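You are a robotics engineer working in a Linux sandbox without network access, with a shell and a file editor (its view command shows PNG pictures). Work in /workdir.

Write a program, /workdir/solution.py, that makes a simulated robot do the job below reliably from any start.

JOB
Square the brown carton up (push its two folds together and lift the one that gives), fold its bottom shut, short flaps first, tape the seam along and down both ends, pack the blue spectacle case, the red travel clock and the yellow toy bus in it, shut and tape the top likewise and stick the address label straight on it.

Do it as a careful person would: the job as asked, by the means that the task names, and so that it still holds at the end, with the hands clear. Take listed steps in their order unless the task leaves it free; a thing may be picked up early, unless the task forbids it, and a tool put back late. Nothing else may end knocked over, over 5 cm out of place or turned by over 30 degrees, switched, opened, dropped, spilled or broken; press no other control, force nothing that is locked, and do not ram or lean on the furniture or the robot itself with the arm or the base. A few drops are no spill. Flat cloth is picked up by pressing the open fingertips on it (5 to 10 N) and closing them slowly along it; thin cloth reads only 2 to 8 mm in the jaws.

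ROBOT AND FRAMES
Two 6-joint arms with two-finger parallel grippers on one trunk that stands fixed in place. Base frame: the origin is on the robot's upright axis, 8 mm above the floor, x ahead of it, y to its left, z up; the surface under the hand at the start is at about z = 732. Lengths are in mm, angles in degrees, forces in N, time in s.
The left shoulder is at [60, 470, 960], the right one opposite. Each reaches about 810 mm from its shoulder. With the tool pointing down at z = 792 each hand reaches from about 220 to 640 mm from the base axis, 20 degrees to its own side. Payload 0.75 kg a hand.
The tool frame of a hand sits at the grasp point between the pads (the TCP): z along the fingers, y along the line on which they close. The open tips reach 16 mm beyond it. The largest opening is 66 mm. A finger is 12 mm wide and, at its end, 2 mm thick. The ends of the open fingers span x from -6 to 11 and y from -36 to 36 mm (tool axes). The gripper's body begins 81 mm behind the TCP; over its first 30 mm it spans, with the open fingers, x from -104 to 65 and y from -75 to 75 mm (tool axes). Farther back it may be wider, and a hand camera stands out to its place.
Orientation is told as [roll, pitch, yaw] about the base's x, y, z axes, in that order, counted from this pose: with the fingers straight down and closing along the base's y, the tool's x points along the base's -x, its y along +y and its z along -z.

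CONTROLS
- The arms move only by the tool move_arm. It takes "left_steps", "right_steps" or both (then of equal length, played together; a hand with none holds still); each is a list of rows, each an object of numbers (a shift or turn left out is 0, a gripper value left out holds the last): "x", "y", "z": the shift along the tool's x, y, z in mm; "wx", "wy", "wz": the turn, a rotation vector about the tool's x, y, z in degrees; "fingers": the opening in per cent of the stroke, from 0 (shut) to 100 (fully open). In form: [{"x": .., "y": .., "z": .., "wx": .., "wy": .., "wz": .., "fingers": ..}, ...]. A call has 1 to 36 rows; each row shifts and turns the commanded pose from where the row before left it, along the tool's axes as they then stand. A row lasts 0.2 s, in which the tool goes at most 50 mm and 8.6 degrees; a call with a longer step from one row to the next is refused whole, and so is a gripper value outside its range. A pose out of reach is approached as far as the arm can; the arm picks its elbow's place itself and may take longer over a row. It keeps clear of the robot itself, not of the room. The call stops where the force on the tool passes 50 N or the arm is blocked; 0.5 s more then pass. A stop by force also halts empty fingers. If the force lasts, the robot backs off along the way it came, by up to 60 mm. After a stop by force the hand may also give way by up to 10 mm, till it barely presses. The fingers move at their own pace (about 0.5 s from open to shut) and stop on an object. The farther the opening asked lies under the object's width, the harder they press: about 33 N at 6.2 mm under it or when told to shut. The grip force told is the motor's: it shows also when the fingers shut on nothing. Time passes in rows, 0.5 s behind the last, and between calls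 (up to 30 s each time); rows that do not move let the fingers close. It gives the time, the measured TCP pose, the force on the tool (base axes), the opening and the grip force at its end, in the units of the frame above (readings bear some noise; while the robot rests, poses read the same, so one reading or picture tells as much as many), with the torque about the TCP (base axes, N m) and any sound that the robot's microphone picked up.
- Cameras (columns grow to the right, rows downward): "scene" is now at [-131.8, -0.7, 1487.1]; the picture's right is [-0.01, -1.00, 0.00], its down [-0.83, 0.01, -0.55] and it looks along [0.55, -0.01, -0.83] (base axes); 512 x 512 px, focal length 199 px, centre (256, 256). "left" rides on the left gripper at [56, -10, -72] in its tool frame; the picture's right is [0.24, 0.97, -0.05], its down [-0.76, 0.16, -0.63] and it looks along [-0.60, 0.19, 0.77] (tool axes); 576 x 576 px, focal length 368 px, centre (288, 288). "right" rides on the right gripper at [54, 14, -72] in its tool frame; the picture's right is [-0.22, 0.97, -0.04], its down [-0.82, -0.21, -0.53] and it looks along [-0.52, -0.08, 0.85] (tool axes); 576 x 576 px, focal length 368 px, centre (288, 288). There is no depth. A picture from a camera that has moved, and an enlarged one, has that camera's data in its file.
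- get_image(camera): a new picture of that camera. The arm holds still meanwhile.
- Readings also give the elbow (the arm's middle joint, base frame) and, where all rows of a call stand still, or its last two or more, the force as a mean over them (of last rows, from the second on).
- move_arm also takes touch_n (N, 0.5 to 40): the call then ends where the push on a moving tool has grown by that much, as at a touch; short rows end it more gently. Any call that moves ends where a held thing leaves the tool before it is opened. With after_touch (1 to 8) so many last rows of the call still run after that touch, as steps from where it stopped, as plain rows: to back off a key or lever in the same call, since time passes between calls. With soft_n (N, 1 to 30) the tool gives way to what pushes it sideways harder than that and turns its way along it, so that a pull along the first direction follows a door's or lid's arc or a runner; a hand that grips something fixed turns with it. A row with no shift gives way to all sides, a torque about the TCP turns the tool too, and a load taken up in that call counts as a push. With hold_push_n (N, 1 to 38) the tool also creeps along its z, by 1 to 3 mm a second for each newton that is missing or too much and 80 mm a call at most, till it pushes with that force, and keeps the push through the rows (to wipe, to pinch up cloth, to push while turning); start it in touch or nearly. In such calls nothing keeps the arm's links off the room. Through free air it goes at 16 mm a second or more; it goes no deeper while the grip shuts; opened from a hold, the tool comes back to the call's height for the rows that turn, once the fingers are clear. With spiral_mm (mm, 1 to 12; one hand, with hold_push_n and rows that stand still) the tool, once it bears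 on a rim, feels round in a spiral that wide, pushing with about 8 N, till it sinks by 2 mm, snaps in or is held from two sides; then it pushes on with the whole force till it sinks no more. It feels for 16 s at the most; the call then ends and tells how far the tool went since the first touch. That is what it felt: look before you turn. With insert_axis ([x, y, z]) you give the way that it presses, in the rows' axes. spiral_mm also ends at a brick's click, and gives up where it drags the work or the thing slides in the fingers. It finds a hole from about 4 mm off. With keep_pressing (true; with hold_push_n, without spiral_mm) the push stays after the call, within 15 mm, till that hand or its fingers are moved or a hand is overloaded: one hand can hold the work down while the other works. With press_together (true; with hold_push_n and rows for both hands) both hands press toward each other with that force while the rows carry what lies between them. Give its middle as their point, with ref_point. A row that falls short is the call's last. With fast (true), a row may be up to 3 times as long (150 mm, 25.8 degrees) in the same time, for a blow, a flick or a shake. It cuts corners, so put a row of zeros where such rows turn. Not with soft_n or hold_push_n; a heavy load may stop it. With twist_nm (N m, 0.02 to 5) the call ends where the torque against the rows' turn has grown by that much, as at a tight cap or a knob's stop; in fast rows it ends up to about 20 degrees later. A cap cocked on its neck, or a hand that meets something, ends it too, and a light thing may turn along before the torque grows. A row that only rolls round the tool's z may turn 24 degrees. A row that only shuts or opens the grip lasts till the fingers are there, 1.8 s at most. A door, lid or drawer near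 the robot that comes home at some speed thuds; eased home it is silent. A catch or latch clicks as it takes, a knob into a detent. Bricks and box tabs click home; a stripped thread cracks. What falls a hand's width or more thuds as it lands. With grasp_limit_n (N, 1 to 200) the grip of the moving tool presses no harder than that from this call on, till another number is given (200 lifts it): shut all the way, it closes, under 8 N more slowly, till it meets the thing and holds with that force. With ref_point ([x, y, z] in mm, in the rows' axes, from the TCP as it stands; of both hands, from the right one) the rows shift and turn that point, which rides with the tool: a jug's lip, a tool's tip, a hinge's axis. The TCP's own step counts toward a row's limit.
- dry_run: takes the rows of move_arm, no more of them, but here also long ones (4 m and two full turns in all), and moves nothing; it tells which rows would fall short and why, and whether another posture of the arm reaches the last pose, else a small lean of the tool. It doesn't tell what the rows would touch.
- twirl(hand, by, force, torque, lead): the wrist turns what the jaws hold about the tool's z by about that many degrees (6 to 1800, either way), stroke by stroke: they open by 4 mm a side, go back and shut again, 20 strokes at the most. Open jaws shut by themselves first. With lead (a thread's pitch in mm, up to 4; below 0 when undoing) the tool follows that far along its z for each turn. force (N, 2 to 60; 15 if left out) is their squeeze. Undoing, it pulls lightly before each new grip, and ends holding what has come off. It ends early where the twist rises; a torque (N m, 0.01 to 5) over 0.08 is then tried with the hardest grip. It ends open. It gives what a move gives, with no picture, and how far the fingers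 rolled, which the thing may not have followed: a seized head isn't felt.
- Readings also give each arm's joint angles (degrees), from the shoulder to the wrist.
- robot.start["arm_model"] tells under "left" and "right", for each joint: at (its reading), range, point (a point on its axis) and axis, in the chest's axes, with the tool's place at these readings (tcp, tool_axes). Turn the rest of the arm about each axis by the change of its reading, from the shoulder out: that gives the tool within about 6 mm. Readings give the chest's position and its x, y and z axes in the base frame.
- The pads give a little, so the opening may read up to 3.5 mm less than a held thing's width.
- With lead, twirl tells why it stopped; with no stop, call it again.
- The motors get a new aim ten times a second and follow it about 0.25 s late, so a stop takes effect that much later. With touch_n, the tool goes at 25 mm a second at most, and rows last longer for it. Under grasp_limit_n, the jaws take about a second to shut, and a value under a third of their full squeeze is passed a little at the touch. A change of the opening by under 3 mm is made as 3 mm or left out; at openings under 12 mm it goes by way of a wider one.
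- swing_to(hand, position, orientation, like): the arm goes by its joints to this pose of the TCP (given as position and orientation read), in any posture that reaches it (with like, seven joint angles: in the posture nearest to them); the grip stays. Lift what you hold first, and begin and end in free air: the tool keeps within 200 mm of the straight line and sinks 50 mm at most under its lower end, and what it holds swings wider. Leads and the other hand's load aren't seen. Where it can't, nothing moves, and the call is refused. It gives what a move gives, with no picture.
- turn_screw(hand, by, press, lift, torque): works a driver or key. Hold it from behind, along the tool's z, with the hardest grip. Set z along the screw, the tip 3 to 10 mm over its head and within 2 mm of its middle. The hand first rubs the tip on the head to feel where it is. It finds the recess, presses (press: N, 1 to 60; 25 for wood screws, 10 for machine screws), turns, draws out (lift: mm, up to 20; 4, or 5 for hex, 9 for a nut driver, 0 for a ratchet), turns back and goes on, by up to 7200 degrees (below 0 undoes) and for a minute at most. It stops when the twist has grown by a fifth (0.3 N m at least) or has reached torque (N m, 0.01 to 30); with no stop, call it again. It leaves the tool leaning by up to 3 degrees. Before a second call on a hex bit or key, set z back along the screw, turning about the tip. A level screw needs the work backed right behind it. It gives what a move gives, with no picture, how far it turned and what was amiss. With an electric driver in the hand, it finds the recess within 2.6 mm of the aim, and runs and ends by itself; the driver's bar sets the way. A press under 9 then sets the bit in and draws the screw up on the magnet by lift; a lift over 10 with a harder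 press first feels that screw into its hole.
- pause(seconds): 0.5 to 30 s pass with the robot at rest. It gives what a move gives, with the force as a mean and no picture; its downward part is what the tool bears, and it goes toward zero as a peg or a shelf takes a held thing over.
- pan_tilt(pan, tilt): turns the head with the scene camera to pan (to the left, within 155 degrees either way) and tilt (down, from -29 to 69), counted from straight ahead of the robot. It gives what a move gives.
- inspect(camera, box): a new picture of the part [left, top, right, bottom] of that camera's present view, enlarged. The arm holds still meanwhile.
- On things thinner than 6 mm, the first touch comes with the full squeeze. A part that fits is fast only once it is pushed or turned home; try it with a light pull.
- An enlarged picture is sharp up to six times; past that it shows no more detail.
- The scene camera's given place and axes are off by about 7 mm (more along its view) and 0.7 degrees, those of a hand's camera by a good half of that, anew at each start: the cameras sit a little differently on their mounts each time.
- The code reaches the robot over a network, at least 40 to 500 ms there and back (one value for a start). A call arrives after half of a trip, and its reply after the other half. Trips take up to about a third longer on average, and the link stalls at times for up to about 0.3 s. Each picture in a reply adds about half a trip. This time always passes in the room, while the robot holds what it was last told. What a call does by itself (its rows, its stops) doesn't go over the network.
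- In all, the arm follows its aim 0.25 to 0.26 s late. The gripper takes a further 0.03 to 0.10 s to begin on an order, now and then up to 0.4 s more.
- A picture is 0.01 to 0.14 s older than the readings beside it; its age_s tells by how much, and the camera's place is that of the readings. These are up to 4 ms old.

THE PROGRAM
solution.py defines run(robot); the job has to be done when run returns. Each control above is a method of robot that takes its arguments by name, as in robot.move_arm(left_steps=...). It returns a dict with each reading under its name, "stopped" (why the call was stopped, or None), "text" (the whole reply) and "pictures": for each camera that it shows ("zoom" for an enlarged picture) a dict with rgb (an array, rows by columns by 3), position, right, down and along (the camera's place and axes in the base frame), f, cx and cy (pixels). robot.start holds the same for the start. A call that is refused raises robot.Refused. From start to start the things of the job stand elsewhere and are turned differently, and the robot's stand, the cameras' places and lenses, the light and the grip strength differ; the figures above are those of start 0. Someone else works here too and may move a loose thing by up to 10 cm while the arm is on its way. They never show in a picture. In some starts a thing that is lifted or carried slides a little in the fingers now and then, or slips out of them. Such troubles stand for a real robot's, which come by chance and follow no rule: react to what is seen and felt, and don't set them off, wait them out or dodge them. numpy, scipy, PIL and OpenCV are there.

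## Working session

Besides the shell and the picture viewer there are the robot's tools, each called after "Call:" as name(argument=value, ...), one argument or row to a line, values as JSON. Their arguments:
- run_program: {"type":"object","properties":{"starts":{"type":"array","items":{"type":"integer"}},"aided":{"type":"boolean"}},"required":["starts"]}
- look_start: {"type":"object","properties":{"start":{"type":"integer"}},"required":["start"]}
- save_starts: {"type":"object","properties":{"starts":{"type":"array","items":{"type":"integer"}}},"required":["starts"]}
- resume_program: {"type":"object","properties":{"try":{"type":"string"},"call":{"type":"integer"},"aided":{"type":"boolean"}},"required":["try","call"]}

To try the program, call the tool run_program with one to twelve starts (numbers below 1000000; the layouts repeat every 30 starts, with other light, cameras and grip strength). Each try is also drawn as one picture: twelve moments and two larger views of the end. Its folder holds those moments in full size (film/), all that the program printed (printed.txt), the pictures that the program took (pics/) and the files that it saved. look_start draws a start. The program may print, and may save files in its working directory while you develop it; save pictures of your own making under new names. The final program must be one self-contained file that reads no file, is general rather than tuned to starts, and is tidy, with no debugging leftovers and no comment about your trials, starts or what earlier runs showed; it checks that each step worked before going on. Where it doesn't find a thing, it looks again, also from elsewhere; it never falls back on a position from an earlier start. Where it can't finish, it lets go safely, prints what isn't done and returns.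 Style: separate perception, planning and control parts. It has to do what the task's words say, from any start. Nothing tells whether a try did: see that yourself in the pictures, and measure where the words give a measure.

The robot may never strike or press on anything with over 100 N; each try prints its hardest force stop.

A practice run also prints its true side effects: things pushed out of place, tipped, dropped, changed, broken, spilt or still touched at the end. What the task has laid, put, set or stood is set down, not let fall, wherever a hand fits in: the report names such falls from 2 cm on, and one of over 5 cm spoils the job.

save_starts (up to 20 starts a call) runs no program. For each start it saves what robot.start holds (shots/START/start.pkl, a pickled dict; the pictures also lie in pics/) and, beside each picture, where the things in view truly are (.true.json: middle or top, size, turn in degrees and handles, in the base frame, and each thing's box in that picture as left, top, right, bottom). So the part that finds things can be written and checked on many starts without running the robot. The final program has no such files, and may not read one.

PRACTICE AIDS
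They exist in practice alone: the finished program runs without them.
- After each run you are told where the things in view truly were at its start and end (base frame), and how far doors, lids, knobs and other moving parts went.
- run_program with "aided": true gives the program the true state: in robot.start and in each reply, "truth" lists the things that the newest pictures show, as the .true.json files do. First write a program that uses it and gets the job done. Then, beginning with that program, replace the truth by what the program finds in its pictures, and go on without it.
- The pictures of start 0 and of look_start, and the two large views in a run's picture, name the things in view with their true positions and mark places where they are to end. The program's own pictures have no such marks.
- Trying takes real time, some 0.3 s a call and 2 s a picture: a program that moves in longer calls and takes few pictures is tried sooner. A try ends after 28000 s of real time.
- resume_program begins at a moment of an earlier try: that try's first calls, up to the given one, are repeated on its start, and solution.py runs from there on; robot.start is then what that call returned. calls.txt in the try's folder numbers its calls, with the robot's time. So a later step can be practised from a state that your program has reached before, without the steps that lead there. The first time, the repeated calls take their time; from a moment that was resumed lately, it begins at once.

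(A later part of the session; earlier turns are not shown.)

```bash
cd /workdir && sed '/^Trace/,$d' runs/108_start29/log.txt | cut -c1-200 | grep -B1 '^    \|!!' | grep -v '^--\|carton q'
```

```text
#261 squeeze L [281,-48,862] sf[-2,2,0] F[-9,8,-2] w0 R [448,-195,863] sf[-2,1,-2] F[8,-7,-2] w0
    ((20, 55, 0), (-20, 55, 0)) 333.0, -153.0, 869.0] -38.0 90 [('lw', 869.0), ('rw', 869.0), ('bw', 869.0)]
#273 squeeze L [282,-49,863] sf[-2,2,-1] F[-8,8,0] w0 R [446,-199,864] sf[-1,2,-2] F[9,-7,-2] w0
    ((0, 55, 0), (-20, 55, 0)) 332.0, -154.0, 869.0] -39.0 90 [('lw', 869.0), ('rw', 869.0), ('bw', 869.0)]
#284 squeeze L [284,-50,861] sf[-3,2,0] F[-8,8,-2] w0 R [445,-202,863] sf[-2,1,-2] F[9,-7,-1] w0
    ((-20, 55, 0), (-40, 63, 0)) 334.0, -152.0, 883.0] -40.0 94 [('lw', 873.0), ('rw', 881.0), ('bw', 872.0)]
#295 squeeze L [289,-48,861] sf[-3,1,0] F[-6,4,-3] w0 R [446,-202,866] sf[-3,1,-5] F[8,-7,-2] w0
    ((0, 70, 0), (-20, 71, 0)) 333.0, -156.0, 869.0] -41.0 90 [('lw', 869.0), ('rw', 869.0), ('bw', 869.0)]
    skip ((20, 55, 180), (-20, 55, 180))
#306 squeeze L [294,-45,862] sf[-3,1,3] F[-7,8,-2] w0 R [439,-208,863] sf[0,1,-1] F[7,-6,-1] w0
    ((0, 55, 90), (-20, 55, 45)) 334.0, -153.0, 890.0] -44.0 99 [('lw', 879.0), ('rw', 878.0), ('bw', 867.0)]
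#319 squeeze L [292,-45,861] sf[-2,-1,0] F[-6,7,-3] w0 R [440,-208,862] sf[1,0,0] F[7,-8,-3] w0
    ((0, 80, 0), (-20, 55, -45)) 330.0, -154.0, 880.0] -45.0 90 [('lw', 883.0), ('rw', 876.0), ('bw', 879.0)]
#330 squeeze L [288,-46,864] sf[0,3,-3] F[-8,8,-2] w0 R [437,-212,864] sf[-1,1,-2] F[7,-8,-2] w0
    ((20, 55, 0), (-20, 55, 0)) 328.0, -156.0, 869.0] -45.0 90 [('lw', 869.0), ('rw', 869.0), ('bw', 869.0)]
```

```bash
cd /workdir
cat > tmp/e.py <<'EOF'
import sys; sys.path.insert(0,'/workdir/dev')
from sub import *
between('j_', "def squeezing_axes(side):", "def pivots", '''def squeezing_axes(side):
    """The ways to turn a hand so that only the outer corner of one fingertip meets the swinging carton."""
    def is_clear(axes):
        points = Squeeze(upright(0, 0, 0, 0), {side: axes}).goal(side).pose.at(hand_points(0))
        radii = np.hypot(points[:, 1], points[:, 2])
        return abs(axes[0, 1]) > 0.55 and ((-SIDES[side] * points[:, 0] > END + 0.1 * radii - 1) | (radii > 150)).all()

    options = around((-20, 20, -40, 0, 40, -30, 30), (55, 48, 63, 71), (0, 180, 45, -45, 135, -135, 90, -90))
    return list(filter(is_clear, (tool_axes(90 - 90 * SIDES[side] + turn, lean, roll) for turn, lean, roll in options)))


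''')
EOF
python3 tmp/e.py; cat > tmp/x9.py <<'EOF'
_carry0=Folding.carry; _sq0=Folding.squeeze
def _sq(self,holds,force=0.0,step=14,off=0.0):
    _sq0(self,holds,force,step,off)
    h=holds[-1]
    def snap(tag):
        self.rig.raw_view(h.frame.p,200); T=self.rig.robot.fresh; log('   ',tag,truth_line(T).split('[')[-1],[(short(n),T[n]['centre'][2]) for n in T if 'wall' in n])
    if force and step==10:
        log('    normals',[f1(h.axes[s][0]*10) for s in SIDES]); snap('carried')
        def tw(a): return h._replace(axes={s:rot_x(a*SIDES[s])@h.axes[s] for s in SIDES})
        for k in range(4):
            _sq0(self,[tw(8),tw(-8),h],force); snap('dither')
Folding.squeeze=_sq
EOF
python3 build.py turn_over 103_start29 tape_bottom 103_start1 tape_bottom 103_start20 tape_bottom tmp/x9.py >/dev/null; sed -i 's/range(11, -1, -1)/range(1, -1, -1)/' solution.py; sed -n 1,139p src/h_plan.py | grep -v '^$' | head -90; cd dev; python3 -c "
from lib import *
print(len(squeezing_axes('left')),len(squeezing_axes('right')))"
```

```text
# ======================================================================================
# Planning: room for an arm
# ======================================================================================
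def around(*ranges):
    """All combinations of some values, each range given with its best value first; the best come first."""
    ranks = grid(*[np.arange(len(values)) for values in ranges])
    order = np.argsort(((ranks / np.maximum(ranks.max(0), 2)) ** 2).sum(1), kind='stable')
    return [tuple(values[k] for values, k in zip(ranges, rank)) for rank in ranks[order]]
def either_way(reach, step):
    return sorted(steps(reach, step), key=abs)
class Choice(namedtuple('Choice', 'option slack')):
    """An option with its slack: 1 or more is ample, at 0 or less it will not do and the choice is false."""
    def __bool__(self):
        return bool(self.slack > 0)
    @property
    def needed(self):
        """The option, where the job cannot go on without one."""
        if not self:
            raise Cramped('there is no room for the hands')
        return self.option
def best_of(options, slack):
    """The first option with ample slack. The more fair ones have been seen, the less will do."""
    best, fair = Choice(None, 0.0), 0
    for option in options:
        choice = Choice(option, slack(option))
        best = max(best, choice, key=lambda each: each.slack)
        if best.slack * (1 + fair / 4) >= 1:
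            break
        fair += bool(choice)
    return best
def least(slacks):
    """Make one slack of those that a generator yields, ending at the first that will not do."""
    def slack(option):
        lowest = 1.0
        for value in slacks(option):
            lowest = min(lowest, float(value))
            if lowest <= 0:
                break
        return lowest
    return slack
class Room:
    """What one arm, with its hand and its load, has to keep clear of."""
    def __init__(self, side, boxes, width=WIDEST, load=NO_LOAD):
        self.arm, self.blocks = Kinematics(side), Blocks(boxes)
        self.hand = np.vstack([hand_points(round(width))] + [edge_points(box.corners(), 35) for box in load.boxes])
    def gaps(self, q):
        tool, joints, _ = self.arm.chain(q)
        ends = link_box(joints[2], joints[3], 32).corners()
        forearm = np.linspace(ends[::2], ends[1::2], 8).reshape(-1, 3)
        return self.blocks.gaps(np.vstack([tool.at(self.hand), forearm]))
    def slack(self, way, gap=12.0):
        """1 or more where a way is well within reach and clear by the gap, 0 or less where it is not at all."""
        angles = [self.arm.inverse(goal.pose) for goal in as_goals(way)]
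        slack = min(map(self.arm.margin, angles)) / 12
        if slack <= 0 or np.abs(np.diff(angles, axis=0)).max(initial=0) > 170:
            return 0.0
        return min(slack, min(self.gaps(q).min() for q in angles) / gap)
    def choose(self, options, gap=12.0):
        """The best of some ways."""
        return best_of(options, lambda way: self.slack(way, gap))
    def _raised(self, q, shift):
        raised = self.arm.inverse(self.arm.forward(q).shifted(shift), q)
        raised[2] = max(raised[2], CRANK + 20)
        return raised if self.arm.margin(raised) > 0 and np.abs(raised - q).max() < 60 else vec(*raised[:3], *q[3:])
    def _detours(self, start, goal):
        yield []
        for lift in (50, 100, 170, 250):
            first, last = self._raised(start, lift * UP), self._raised(goal, lift * UP)
            yield from ([last], [first], [first, last])
        chance = np.random.default_rng(0)
        for _ in range(150):
            first, middle, last = (self._raised(q, chance.uniform((-spread, -spread, 0), (spread, spread, 2 * spread)))
                                   for q, spread in ((start, 60), ((start + goal) / 2, 170), (goal, 60)))
            yield [first, middle, last]
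    def _spaced(self, corners):
        path = []
        for a, b in zip(corners, corners[1:]):
            poses = [self.arm.forward(q) for q in np.linspace(a, b, 5)]
            rows = max(np.max(np.divide(p.gap(n), (32, 6.4))) for p, n in zip(poses, poses[1:])) * 4
            path += list(np.linspace(a, b, int(max(rows, np.abs(b - a).max() / 12)) + 2)[1:])
        return path
    def route(self, start, pose):
        """Poses that lead from some joint angles to a pose, giving all things a berth."""
        goal = self.arm.inverse(pose)
        ends = [(self.arm.forward(q).p, self.gaps(q)) for q in (start, goal)]
        def is_clear(q, slope, berth):
            here = self.arm.forward(q).p
            needed = np.min([gaps - 5 + slope * norm(here - end) for end, gaps in ends], 0)
            return (self.gaps(q) >= np.minimum(needed, berth)).all()
        for care in ((0.25, 30), (0, 30), (0, 14), (0, 3)):
44 44
```

Call:
resume_program(
  try="103_start20",
  call=202,
  aided=true,
)

```text
start 20: the program ran to its end; ended at 614 s after 59 calls; force stops 0; side effects: none; picture: runs/109_start20/film.png
truly, at the start (base frame, mm): brown carton middle [463.0, -174.0, 749.0], turned -72.0 degrees; blue spectacle case middle [442.0, 22.0, 764.0], turned -80.0 degrees; brown carton inside top [421.0, -188.0, 821.0], turned -72.0 degrees; red travel clock middle [424.0, 174.0, 759.0], turned -30.0 degrees; yellow toy bus middle [630.0, 321.0, 766.0], turned -26.0 degrees; address label middle [596.0, 77.0, 822.0], turned -83.0 degrees; brown carton left bottom flap middle [374.0, -167.0, 755.0], turned to 0.0 degrees (shut 90.0, open 0.0); brown carton front bottom flap middle [381.0, -201.0, 749.0], turned to 0.0 degrees (shut 90.0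, open 0.0); brown carton left wall middle [452.0, -141.0, 755.0], turned to 2.0 degrees (shut 90.0, open 0.0); label feeder middle [621.0, 81.0, 784.0], turned -83.0 degrees; brown carton left top flap middle [530.0, -115.0, 755.0], turned to 0.0 degrees (shut 90.0, open 0.0); brown carton back bottom flap middle [425.0, -334.0, 757.0], turned to 0.0 degrees (shut 90.0, open 0.0); brown carton front top flap middle [545.0, -147.0, 749.0], turned to 0.0 degrees (shut 90.0, open 0.0); brown carton back wall middle [507.0, -307.0, 757.0], turned to 178.0 degrees (shut 90.0, open 0.0); brown carton back top flap middle [589.0, -280.0, 757.0], turned to 0.0 degrees (shut 90.0, open 0.0)
truly, at the end (base frame, mm): brown carton middle [472.0, -36.0, 799.0], turned -43.0 degrees; blue spectacle case middle [385.0, 302.0, 764.0], turned -105.0 degrees; red travel clock middle [424.0, 174.0, 759.0], turned -30.0 degrees; yellow toy bus middle [630.0, 321.0, 766.0], turned -26.0 degrees; address label middle [596.0, 77.0, 822.0], turned -83.0 degrees
truly, parts that move: brown carton left bottom flap turns from 90 (shut) to 0 (open) degrees: 0 at the start, 0 to 161.1 on the way, 89.9 at the end; brown carton front bottom flap turns from 90 (shut) to 0 (open) degrees: 0 at the start, -4.7 to 90.3 on the way, 90 at the end; brown carton left wall turns from 90 (shut) to 0 (open) degrees: 2 at the start, 2 to 135 on the way, 89.8 at the end; brown carton left top flap turns from 90 (shut) to 0 (open) degrees: 0 at the start, 0 to 1.3 on the way, 1.2 at the end; brown carton back bottom flap turns from 90 (shut) to 0 (open) degrees: 0 at the start, -15.5 to 90.4 on the way, 90.2 at the end; brown carton front top flap turns from 90 (shut) to 0 (open) degrees: 0 at the start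, -1.1 to 1.8 on the way, 0.6 at the end; brown carton back wall turns from 90 (shut) to 0 (open) degrees: 178 at the start, 45 to 178 on the way, 90.2 at the end; brown carton back top flap turns from 90 (shut) to 0 (open) degrees: 0 at the start, -0.6 to 3.6 on the way, 0.8 at the end
```

```bash
cd /workdir && sed '/^Trace/,$d' runs/109_start20/log.txt | cut -c1-160 | grep '^    \|!!\|site\|PRINT'
```

```text
site [486, -163, 136]
    normals [[-2.0, -6.9, 7.0], [3.5, -6.4, -6.8]]
    carried 410.0, -95.0, 811.0] -44.0 2 [('rw', 884.0), ('lw', 882.0), ('bw', 955.0)]
    dither 412.0, -93.0, 810.0] -44.0 1 [('lw', 882.0), ('bw', 954.0)]
    dither 412.0, -93.0, 811.0] -44.0 0 [('lw', 883.0), ('bw', 954.0)]
    dither 414.0, -92.0, 811.0] -44.0 1 [('lw', 882.0), ('bw', 955.0)]
    dither 411.0, -94.0, 811.0] -44.0 0 [('lw', 882.0), ('bw', 954.0)]
site [425, -90, -44]
    normals [[-2.0, -6.9, 7.0], [1.4, -6.2, -7.7]]
    carried 472.0, -41.0, 837.0] -43.0 83 [('lw', 847.0), ('rw', 846.0), ('bw', 856.0)]
    dither 470.0, -42.0, 834.0] -43.0 81 [('lw', 848.0), ('rw', 842.0), ('bw', 857.0)]
    dither 472.0, -42.0, 835.0] -44.0 82 [('lw', 849.0), ('rw', 843.0), ('bw', 856.0)]
    dither 471.0, -41.0, 836.0] -43.0 82 [('lw', 849.0), ('rw', 842.0), ('bw', 855.0)]
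    dither 472.0, -40.0, 838.0] -43.0 84 [('lw', 849.0), ('rw', 842.0), ('bw', 853.0)]
```

Call:
resume_program(
  try="103_start29",
  call=252,
  aided=true,
)

```text
start 29: the program ran to its end; ended at 808 s after 56 calls; force stops 0; side effects: none; picture: runs/110_start29/film.png
truly, at the start (base frame, mm): brown carton middle [493.0, -97.0, 750.0], turned -91.0 degrees; blue spectacle case middle [300.0, 330.0, 767.0], turned -109.0 degrees; brown carton inside top [448.0, -97.0, 821.0], turned -91.0 degrees; red travel clock middle [663.0, 160.0, 760.0], turned -93.0 degrees; yellow toy bus middle [334.0, 182.0, 767.0], turned -160.0 degrees; address label middle [498.0, 134.0, 823.0], turned -90.0 degrees; brown carton front bottom flap middle [407.0, -96.0, 750.0], turned to 0.0 degrees (shut 90.0, open 0.0); brown carton left bottom flap middle [411.0, -61.0, 756.0], turned to 0.0 degrees (shut 90.0, open 0.0); brown carton back bottom flap middle [405.0, -236.0, 758.0], turned to 0.0 degrees (shut 90.0, open 0.0); label feeder middle [523.0, 134.0, 785.0], turned -90.0 degrees; brown carton left wall middle [493.0, -62.0, 756.0], turned to 2.0 degrees (shut 90.0, open 0.0); brown carton back wall middle [491.0, -237.0, 758.0], turned to 178.0 degrees (shut 90.0, open 0.0); brown carton left top flap middle [576.0, -63.0, 756.0], turned to 0.0 degrees (shut 90.0, open 0.0); brown carton front top flap middle [579.0, -98.0, 750.0], turned to 0.0 degrees (shut 90.0, open 0.0); brown carton back top flap middle [578.0, -238.0, 758.0], turned to 0.0 degrees (shut 90.0, open 0.0); red tape gun middle [515.0, -452.0, 777.0], turned 31.0 degrees
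truly, at the end (base frame, mm): brown carton middle [441.0, -36.0, 800.0], turned -45.0 degrees; blue spectacle case middle [262.0, 406.0, 767.0], turned -109.0 degrees; red travel clock middle [352.0, 326.0, 760.0], turned -68.0 degrees; yellow toy bus middle [334.0, 182.0, 767.0], turned -160.0 degrees; address label middle [498.0, 134.0, 823.0], turned -90.0 degrees
truly, parts that move: brown carton front bottom flap turns from 90 (shut) to 0 (open) degrees: 0 at the start, 0 to 90.4 on the way, 90.3 at the end; brown carton left bottom flap turns from 90 (shut) to 0 (open) degrees: 0 at the start, 0 to 96 on the way, 93.2 at the end; brown carton back bottom flap turns from 90 (shut) to 0 (open) degrees: 0 at the start, 0 to 90.4 on the way, 90.3 at the end; brown carton left wall turns from 90 (shut) to 0 (open) degrees: 2 at the start, 2 to 87.3 on the way, 87.3 at the end; brown carton back wall turns from 90 (shut) to 0 (open) degrees: 178 at the start, 92.7 to 178 on the way, 92.7 at the end; brown carton left top flap turns from 90 (shut) to 0 (open) degrees: 0 at the start, 0 to 0 on the way, 0 at the end; brown carton front top flap turns from 90 (shut) to 0 (open) degrees: 0 at the start, 0 to 1.2 on the way, 1.2 at the end; brown carton back top flap turns from 90 (shut) to 0 (open) degrees: 0 at the start, 0 to 6.8 on the way, 6.6 at the end
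```

Call:
resume_program(
  try="103_start1",
  call=254,
  aided=true,
)

```text
start 1: the program ran to its end; ended at 810 s after 65 calls; force stops 0; side effects: none; picture: runs/111_start1/film.png
truly, at the start (base frame, mm): brown carton middle [354.0, -271.0, 740.0], turned -58.0 degrees; blue spectacle case middle [379.0, 180.0, 756.0], turned -50.0 degrees; brown carton inside top [316.0, -294.0, 812.0], turned -58.0 degrees; red travel clock middle [481.0, 92.0, 751.0], turned -58.0 degrees; yellow toy bus middle [360.0, -28.0, 757.0], turned -12.0 degrees; address label middle [475.0, -39.0, 814.0], turned -88.0 degrees; brown carton front bottom flap middle [281.0, -317.0, 740.0], turned to 0.0 degrees (shut 90.0, open 0.0); brown carton left bottom flap middle [265.0, -285.0, 747.0], turned to 0.0 degrees (shut 90.0, open 0.0); brown carton left wall middle [335.0, -241.0, 747.0], turned to 2.0 degrees (shut 90.0, open 0.0); brown carton back bottom flap middle [355.0, -435.0, 749.0], turned to 0.0 degrees (shut 90.0, open 0.0); label feeder middle [501.0, -38.0, 776.0], turned -88.0 degrees; brown carton back wall middle [428.0, -389.0, 749.0], turned to 178.0 degrees (shut 90.0, open 0.0); brown carton left top flap middle [405.0, -197.0, 747.0], turned to 0.0 degrees (shut 90.0, open 0.0); brown carton front top flap middle [427.0, -225.0, 740.0], turned to 0.0 degrees (shut 90.0, open 0.0); brown carton back top flap middle [501.0, -344.0, 749.0], turned to 0.0 degrees (shut 90.0, open 0.0); red tape gun middle [395.0, -605.0, 767.0], turned 20.0 degrees
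truly, at the end (base frame, mm): brown carton middle [398.0, -73.0, 874.0], turned -47.0 degrees; blue spectacle case middle [379.0, 180.0, 756.0], turned -50.0 degrees; brown carton inside top [382.0, -88.0, 793.0], turned -47.0 degrees; red travel clock middle [481.0, 92.0, 751.0], turned -58.0 degrees; yellow toy bus middle [444.0, 273.0, 757.0], turned 13.0 degrees; address label middle [475.0, -39.0, 814.0], turned -88.0 degrees; red tape gun middle [394.0, -596.0, 767.0], turned 29.0 degrees; brown carton right top flap middle [392.0, -225.0, 886.0], turned to 0.4 degrees (shut 90.0, open 0.0); brown carton back top flap middle [279.0, -185.0, 840.0], turned to 1.1 degrees (shut 90.0, open 0.0)
truly, parts that move: brown carton front bottom flap turns from 90 (shut) to 0 (open) degrees: 0 at the start, -1.6 to 90.3 on the way, 90.2 at the end; brown carton left bottom flap turns from 90 (shut) to 0 (open) degrees: 0 at the start, 0 to 161.2 on the way, 89.9 at the end; brown carton left wall turns from 90 (shut) to 0 (open) degrees: 2 at the start, 2 to 135 on the way, 89.9 at the end; brown carton back bottom flap turns from 90 (shut) to 0 (open) degrees: 0 at the start, -24 to 90.4 on the way, 90.2 at the end; brown carton back wall turns from 90 (shut) to 0 (open) degrees: 178 at the start, 45 to 178 on the way, 90.1 at the end; brown carton left top flap turns from 90 (shut) to 0 (open) degrees: 0 at the start, 0 to 0 on the way, -0 at the end; brown carton front top flap turns from 90 (shut) to 0 (open) degrees: 0 at the start, -0.7 to 12.7 on the way, 1.4 at the end; brown carton back top flap turns from 90 (shut) to 0 (open) degrees: 0 at the start, 0 to 4.1 on the way, 1.1 at the end
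FAILED turn_over #319 ValueError('max() iterable argument is empty')
```

```bash
cd /workdir && for r in 110_start29 111_start1; do sed '/^Trace/,$d' runs/$r/log.txt | cut -c1-160 | grep '^    \|!!\|site\|PRINT'; done
```

```text
site [319, -17, -44]
    normals [[-2.0, -6.9, 7.0], [1.4, -6.2, -7.7]]
    carried 390.0, -85.0, 955.0] -45.0 179 [('lw', 885.0), ('rw', 881.0), ('bw', 811.0)]
    dither 392.0, -85.0, 955.0] -45.0 177 [('lw', 886.0), ('rw', 881.0), ('bw', 812.0)]
    dither 392.0, -85.0, 954.0] -44.0 177 [('lw', 884.0), ('rw', 880.0), ('bw', 810.0)]
    dither 392.0, -84.0, 954.0] -44.0 177 [('lw', 884.0), ('rw', 880.0), ('bw', 810.0)]
    dither 392.0, -85.0, 953.0] -44.0 177 [('lw', 885.0), ('rw', 878.0), ('bw', 810.0)]
site [395, -90, -44]
    normals [[-3.5, 6.4, 6.8], [1.4, -6.2, -7.7]]
    carried 445.0, -34.0, 850.0] -46.0 95 [('lw', 842.0), ('rw', 846.0), ('bw', 837.0)]
    dither 442.0, -39.0, 839.0] -46.0 85 [('rw', 848.0), ('lw', 843.0), ('bw', 852.0)]
    dither 443.0, -39.0, 839.0] -46.0 85 [('lw', 843.0), ('rw', 847.0), ('bw', 852.0)]
    dither 442.0, -39.0, 838.0] -46.0 85 [('lw', 842.0), ('rw', 846.0), ('bw', 850.0)]
    dither 441.0, -38.0, 839.0] -45.0 85 [('lw', 843.0), ('rw', 846.0), ('bw', 850.0)]
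site [304, -57, -44]
    normals [[-2.0, -6.9, 7.0], [1.4, -6.2, -7.7]]
    carried 393.0, -127.0, 947.0] -47.0 169 [('rw', 875.0), ('lw', 878.0), ('bw', 806.0)]
    dither 387.0, -133.0, 950.0] -46.0 177 [('rw', 876.0), ('lw', 881.0), ('bw', 807.0)]
    dither 387.0, -133.0, 949.0] -46.0 178 [('rw', 876.0), ('lw', 879.0), ('bw', 806.0)]
    dither 387.0, -134.0, 950.0] -45.0 178 [('rw', 876.0), ('lw', 879.0), ('bw', 806.0)]
    dither 387.0, -133.0, 950.0] -45.0 178 [('rw', 876.0), ('lw', 881.0), ('bw', 807.0)]
site [350, -110, -44]
    normals [[-3.5, 6.4, 6.8], [1.4, -6.2, -7.7]]
    carried 408.0, -59.0, 907.0] -45.0 105 [('lw', 889.0), ('rw', 888.0), ('bw', 870.0)]
    dither 407.0, -64.0, 892.0] -45.0 93 [('lw', 891.0), ('rw', 887.0), ('bw', 886.0)]
    dither 406.0, -63.0, 890.0] -45.0 92 [('lw', 889.0), ('rw', 886.0), ('bw', 885.0)]
    dither 406.0, -64.0, 889.0] -45.0 91 [('lw', 890.0), ('rw', 886.0), ('bw', 887.0)]
    dither 407.0, -64.0, 889.0] -45.0 91 [('lw', 890.0), ('rw', 886.0), ('bw', 887.0)]
```

```bash
cd /workdir && wc -l src/*.py && ls runs | tail -20 && tail -40 runs/111_start1/log.txt 2>/dev/null; ls runs/111_start1
```

```text
   164 src/a_geom.py
   177 src/b_robot.py
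   178 src/c_picture.py
   179 src/d_match.py
   181 src/e_things.py
   137 src/f_carton.py
   217 src/g_scene.py
   139 src/h_plan.py
   241 src/i_plan_steps.py
   354 src/j_plan_flaps.py
   128 src/k_plan_pack.py
    79 src/l_plan_gun.py
   173 src/m_control.py
   293 src/n_hands.py
   124 src/o_gun.py
   131 src/p_job.py
   220 src/q_job.py
   200 src/r_job.py
    44 src/y_main.py
    93 src/z_dev.py
  3452 total
103_start1
103_start15
103_start18
103_start19
103_start20
103_start23
103_start24
103_start25
103_start27
103_start28
103_start29
103_start9
104_start29
105_start29
106_start29
107_start29
108_start29
109_start20
110_start29
111_start1
#319 t=810 view look_at_carton<_look2  [398.0, -73.0, 874.0] -47.0 133
Traceback (most recent call last):
  File "solution.py", line 3449, in run
    try: (getattr(job,name) if hasattr(job,name) else lambda: globals()[name](job))()
         ~~~~~~~~~~~~~~~~~~~~~~~~~~~~~~~~~~~~~~~~~~~~~~~~~~~~~~~~~~~~~~~~~~~~~~~~~~^^
  File "solution.py", line 2354, in attempts
    return step(worker, *arguments)
  File "solution.py", line 3113, in turn_over
    if not self.scene.carton.under or self.settle(filling_slacks).lying or not self.scene.carton.under:
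                                      ~~~~~~~~~~~^^^^^^^^^^^^^^^^
  File "solution.py", line 3002, in settle
    self.bring_to_site([carton] * (not carton.lying) + options, needs)
    ~~~~~~~~~~~~~~~~~~^^^^^^^^^^^^^^^^^^^^^^^^^^^^^^^^^^^^^^^^^^^^^^^^
  File "solution.py", line 2984, in bring_to_site
    bring(site)
    ~~~~~^^^^^^
  File "solution.py", line 2956, in carry
    self.look_over(site, bend=15, shapes=site.tumbled() if carton.lying or site.lying else ())
    ~~~~~~~~~~~~~~^^^^^^^^^^^^^^^^^^^^^^^^^^^^^^^^^^^^^^^^^^^^^^^^^^^^^^^^^^^^^^^^^^^^^^^^^^^^
  File "solution.py", line 2903, in look_over
    return self.find_carton(guess, **latitude)
           ~~~~~~~~~~~~~~~~^^^^^^^^^^^^^^^^^^^
  File "solution.py", line 2465, in find_carton
    carton = self.from_elsewhere(lambda: self.scene.look_at_carton(guess, **latitude), free_hands)
  File "solution.py", line 2441, in from_elsewhere
    found = found or look()
                     ~~~~^^
  File "solution.py", line 2465, in <lambda>
    carton = self.from_elsewhere(lambda: self.scene.look_at_carton(guess, **latitude), free_hands)
                                         ~~~~~~~~~~~~~~~~~~~~~~~~~^^^^^^^^^^^^^^^^^^^
  File "solution.py", line 3435, in _look2
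    c=_look(s,*a,**k); pickle.dump([[tuple(x.base),*x[1:]] for x in (a[0],c or a[0])]+[{n:v for n,v in k.items() if n!='shapes'}],open(f'p{s.view.__self__.robot.n:03d}.fit','wb'))
  File "solution.py", line 1195, in look_at_carton
    carton = match_carton(edges, shape, reach, turn, shear, 0 if shape.shut else bend)
  File "solution.py", line 1014, in match_carton
    return guess.changed(max(fits, key=lambda fit: fit[1])[0])
                         ~~~^^^^^^^^^^^^^^^^^^^^^^^^^^^^^^
ValueError: max() iterable argument is empty

PRINT FAILED turn_over #319 ValueError('max() iterable argument is empty')
calls.txt
cp_255.pkl
cp_258.pkl
cp_282.pkl
cp_287.pkl
cp_311.pkl
cp_312.pkl
cp_313.pkl
cp_314.pkl
cp_318.pkl
film
film.png
log.txt
p256.fit
p256_look_at_carton.pkl
p256_look_at_carton.png
p259.fit
p259_look_at_carton.pkl
p259_look_at_carton.png
p265_raw.pkl
p265_raw.png
p267_raw.pkl
p267_raw.png
p269_raw.pkl
p269_raw.png
p271_raw.pkl
p271_raw.png
p273_raw.pkl
p273_raw.png
p283.fit
p283_look_at_carton.pkl
p283_look_at_carton.png
p288.fit
p288_look_at_carton.pkl
p288_look_at_carton.png
p294_raw.pkl
p294_raw.png
p296_raw.pkl
p296_raw.png
p298_raw.pkl
p298_raw.png
p300_raw.pkl
p300_raw.png
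p302_raw.pkl
p302_raw.png
p312_look_at_carton.pkl
p312_look_at_carton.png
p313.fit
p313_look_at_carton.pkl
p313_look_at_carton.png
p314_look_at_carton.pkl
p314_look_at_carton.png
p315.fit
p315_look_at_carton.pkl
p315_look_at_carton.png
p319_look_at_carton.pkl
p319_look_at_carton.png
pics
printed.txt
solution.py
```

```bash
cd /workdir && cat src/q_job.py
```

```text
class Folding(Squaring):
    """Standing the tube up, and bending its flaps."""

    def look_over(self, guess, **latitude):
        """Find the carton with both hands out of the way."""
        self.scene.carton = guess
        self.park(*SIDES)
        return self.find_carton(guess, **latitude)

    def carry_by_flap(self):
        """Lift the open tube by a flap and stand it, that flap on top, where it can be worked on."""
        def slacks(site, boxes):
            yield from closing_slacks(scene, site._replace(corner=90.0), boxes)
            yield plan_lift_by_flap(carton, site.base, boxes).slack

        scene, carton = self.scene, self.scene.carton
        site = self.clear_site([carton._replace(base=base, lying=False) for base in sites(scene.table)], slacks)
        near, grasp, lifted, above, down = plan_lift_by_flap(carton, site.base, scene.boxes()).needed
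        self.travel('right', near, 50)
        self.check_unmoved(self.find_carton(carton).tube, carton.tube)
        self.rig.move(step=10, right=grasp)
        self.grasp('right', Carton, Load.held_by(down, [site.box], CARTON_WEIGHT), BOARD)
        self.rig.move(step=15, right=lifted)
        self.check_hold('right')
        self.travel('right', above)
        self.set_down('right', down, 21)
        self.release('right', 40)
        self.withdraw('right', 60)
        if self.look_over(site, shear=20, bend=15, shapes=site.tumbled()).lying:
            raise Mishap('the carton has fallen over')

    @persistent
    def stand_up(self):
        if self.look_over(self.scene.carton, shear=20, shapes=self.scene.carton.tumbled()).lying:
            self.carry_by_flap()

    def squeeze(self, holds, force=0.0, step=14, off=0.0):
        goals = {side: [hold.goal(side, force, off) for hold in holds] for side in SIDES}
        if not self.rig.move(step=step, turn=5, **goals):
            raise Mishap('the hands were stopped at the carton')
        if force and sum(arm.shortfall @ unit(arm.push) for arm in self.arms.values()) < -20:
            raise Mishap('the hands have missed or lost the carton')

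    def carry(self, site):
        """Take the carton between both hands, let it hang from them and set it down on a site."""
        carton = self.scene.carton
        first, *between, last = plan_carrying(carton, site, self.scene.boxes()).needed
        self.travel_both({side: first.raised(50).goal(side, off=18) for side in SIDES})
        self.check_unmoved(self.find_carton(carton, shear=0).base, carton.base)
        for force, off, step in ((0, 18, 14), (0, 0, 6), (SQUEEZE, 0, 5)):
            self.squeeze([first], force, step, off)
        self.squeeze(between[:1], SQUEEZE, step=5)
        self.squeeze(between[1:], SQUEEZE, step=10)
        for height in range(15, -12, -5):
            self.squeeze([last.raised(height)], SQUEEZE, step=4)
            if max(arm.shortfall[2] for arm in self.arms.values()) < -3:
                break
        self.scene.carton = site
        self.squeeze([last.raised(height + 3)], step=6)
        self.squeeze([last, last.raised(50)], off=18)
        self.look_over(site, bend=15, shapes=site.tumbled() if carton.lying or site.lying else ())

    def tow(self, site):
        """Slide the standing carton to a site by one of its flaps."""
        carton = self.scene.carton
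        side, (near, pinch, *along, away) = plan_towing(carton, site, self.scene.boxes()).needed
        self.park(OTHER[side])
        self.travel(side, near, 40)
        self.check_unmoved(self.find_carton(carton, shear=0).base, carton.base)
        self.rig.move(step=10, **{side: pinch})
        self.grasp(side, Carton, NO_LOAD, BOARD)
        self.rig.move(step=8, turn=3, **{side: [pose.shifted(4 * UP) for pose in along]})
        self.scene.carton = site
        self.release(side, 40)
        self.rig.move(step=12, **{side: away})
        self.look_over(site, bend=30)

    def bring_to_site(self, options, needs):
        """Have the carton stand at the first of some options at which needs(scene, carton, boxes) are met."""
        def slacks(site, boxes):
            yield from needs(self.scene, site, boxes)
            if site is not carton:
                yield 2 * (plan_towing(carton, site, boxes) or plan_carrying(carton, site, boxes)).slack

        carton = self.scene.carton
        site = self.clear_site(options, slacks)
        if site is not carton:
            bring = self.tow if plan_towing(carton, site, self.scene.boxes()) else self.carry
            bring(site)

    def has_room(self, needs, but=()):
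        return least(functools.partial(needs, self.scene, boxes=self.scene.boxes(but)))(self.scene.carton) > 0

    def settle(self, needs):
        """The carton, carried elsewhere if some needs are met there but not where it stands.

        While both its ends are open, it would fold up between the hands."""
        with contextlib.suppress(Cramped):
            for _ in range(3):
                carton = self.scene.carton
                if not carton.lying and self.has_room(needs):
                    break
                if max(carton.under, *carton.flaps) < 30:
                    self.carry_by_flap()
                else:
                    options = [carton._replace(base=base, lying=False) for base in sites(self.scene.table)]
                    self.bring_to_site([carton] * (not carton.lying) + options, needs)
        return self.scene.carton

    def push_through(self, ways):
        """Lead both hands through their goals; at a jam they go back.

        One that trails pushes harder, and one that holds the carton down follows where it gives."""
        efforts, given = dict.fromkeys(SIDES, 1.0), dict.fromkeys(SIDES, 0.0)
        for index in range(1, len(ways['left'])):
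            for side, arm in self.arms.items():
                holds = max(arm.push[2], ways[side][index].push[2]) <= -HOLD
                given[side] = holds * np.clip(given[side] + arm.shortfall[2], 0, 16)
            goals = {side: way[index]._replace(pose=way[index].pose.shifted(-given[side] * UP))
                     for side, way in ways.items()}
            for _ in range(4):
                moved = self.rig.move(step=9, **{side: goal._replace(push=efforts[side] * goal.push)
                                                 for side, goal in goals.items()})
                trails = {side: self.arms[side].shortfall @ unit(goal.push) for side, goal in goals.items()
                          if norm(goal.push[:2]) > 0.2 * norm(goal.push)}
                slow = [side for side, trail in trails.items() if trail > 9 and efforts[side] < 2.1]
                if not (moved and slow):
                    break
                efforts.update({side: efforts[side] + 0.3 for side in slow})
            if not moved or max(trails.values(), default=0) > 24:
                self.rig.move(step=9, **{side: way[:max(index - 1, 1)][::-1] for side, way in ways.items()})
                return False
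        return True

    def bend_flaps(self, planner, needs, rests, pinches=None):
        """Carry out a stroke of both hands, whose last two goals lead away again; gives the angles of the flaps.

        `rests` tells at what angles it should leave which flaps."""
        carton = self.scene.carton if planner(self.scene.carton, self.scene.boxes()) else self.settle(needs)
        ways = planner(carton, self.scene.boxes()).needed
        self.travel_both({side: way[0] for side, way in ways.items()})
        self.check_unmoved(self.find_carton(carton, shear=0).base, carton.base)
        flaps = carton.flaps
        if self.push_through({side: way[:-2] for side, way in ways.items()}):
            flaps = vec(*[rests.get(k, angle) for k, angle in enumerate(flaps)])
            if pinches:
                self.rig.grip(**pinches)
                self.rig.grip(**dict.fromkeys(pinches, WIDEST))
            self.rig.move(step=12, **{side: way[-2:] for side, way in ways.items()})
        self.scene.carton = carton._replace(flaps=np.min([carton.flaps, flaps, np.zeros(4)], 0))
        self.park(*SIDES)
        return self.find_carton(carton._replace(flaps=flaps, corner=89.0), bend=100).flaps[list(rests)]

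    def fold_singly(self):
        """Push in the short flaps that stand, where their forces would not balance each other."""
        for side, k in SHORT_FLAPS.items():
            if self.scene.carton.flaps[k] < 35:
                self.bend_flaps(functools.partial(plan_one_short_flap, side=side), closing_slacks, {k: HALF_SHUT})

    @persistent
    def pinch_short_flaps(self, pinches):
        """Fold both flaps in and pinch one or both far past square, so that they stay down."""
        rests = {k: 90 if side in pinches else max(self.scene.carton.flaps[k], HALF_SHUT)
                 for side, k in SHORT_FLAPS.items()}
        angles = self.bend_flaps(functools.partial(plan_short_flaps, pinching=pinches), closing_slacks, rests, pinches)
        if angles.min() < 35:
            self.fold_singly()
            raise Mishap('a short flap did not go in')
        return angles

    def fold_short_flaps(self):
        """The bottom's must not rise inside. Of the top's, only one can be pinched past what is packed."""
        if self.scene.carton.corner < 70:
            self.fold_singly()
        for attempt, allowed in enumerate((1, 3, 5, 8, 11, 16)):
            carton = self.scene.carton
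            if carton.under:
                lacking = 90 - self.pinch_short_flaps({'right' if attempt % 3 == 2 else 'left': 8 if attempt else 11}).max()
            else:
                pinches = {side: 14 if 45 < carton.flaps[k] < 86 else 19 for side, k in SHORT_FLAPS.items()}
                lacking = np.maximum(90 - self.pinch_short_flaps(pinches), 0).sum() - 6
            if lacking < allowed:
                return
        raise Trouble('the short flaps do not stay down')

    @persistent
    def fold_long_flaps(self):
        """False if they jam against the short ones."""
        carton = self.scene.carton
        holder = min(SIDES, key=lambda side: carton.flaps[SHORT_FLAPS[side]])
        planner = functools.partial(plan_first_long_flap, holder=holder)
        if carton.under and max(carton.flaps[[FRONT, BACK]]) < 28 and planner(carton, self.scene.boxes()):
            if self.bend_flaps(planner, closing_slacks, {LONG_FLAPS[OTHER[holder]]: FOLDED}).max() < 28:
                return False
        angles = self.bend_flaps(plan_long_flaps, closing_slacks, {FRONT: FOLDED, BACK: FOLDED})
        if angles.min() < 34 and angles.max() > 20:
            raise Mishap('the long flaps do not stay in')
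        return angles.max() > 20

    @persistent
    def fold_shut(self):
        self.fold_short_flaps()
        if not self.fold_long_flaps():
            raise Mishap('the long flaps jam')

    @persistent
    def spread_flaps(self):
        if self.bend_flaps(plan_spreading, filling_slacks, {FRONT: SPREAD, BACK: SPREAD}).max() > SPREAD + 11:
            raise Mishap('the long flaps do not stay apart')

    @persistent
    def turn_over(self):
        """Lay the carton on its side, and then stand it on its taped end."""
        carton = self.look_over(self.scene.carton, shapes=self.scene.carton.tumbled())
        if not carton.under:
            self.bring_to_site([shape for base in sites(self.scene.table)
                                for shape in carton._replace(base=base).tumbled() if shape.lying], site_slacks)
        if not self.scene.carton.under or self.settle(filling_slacks).lying or not self.scene.carton.under:
            raise Mishap('the carton has not come round')
```

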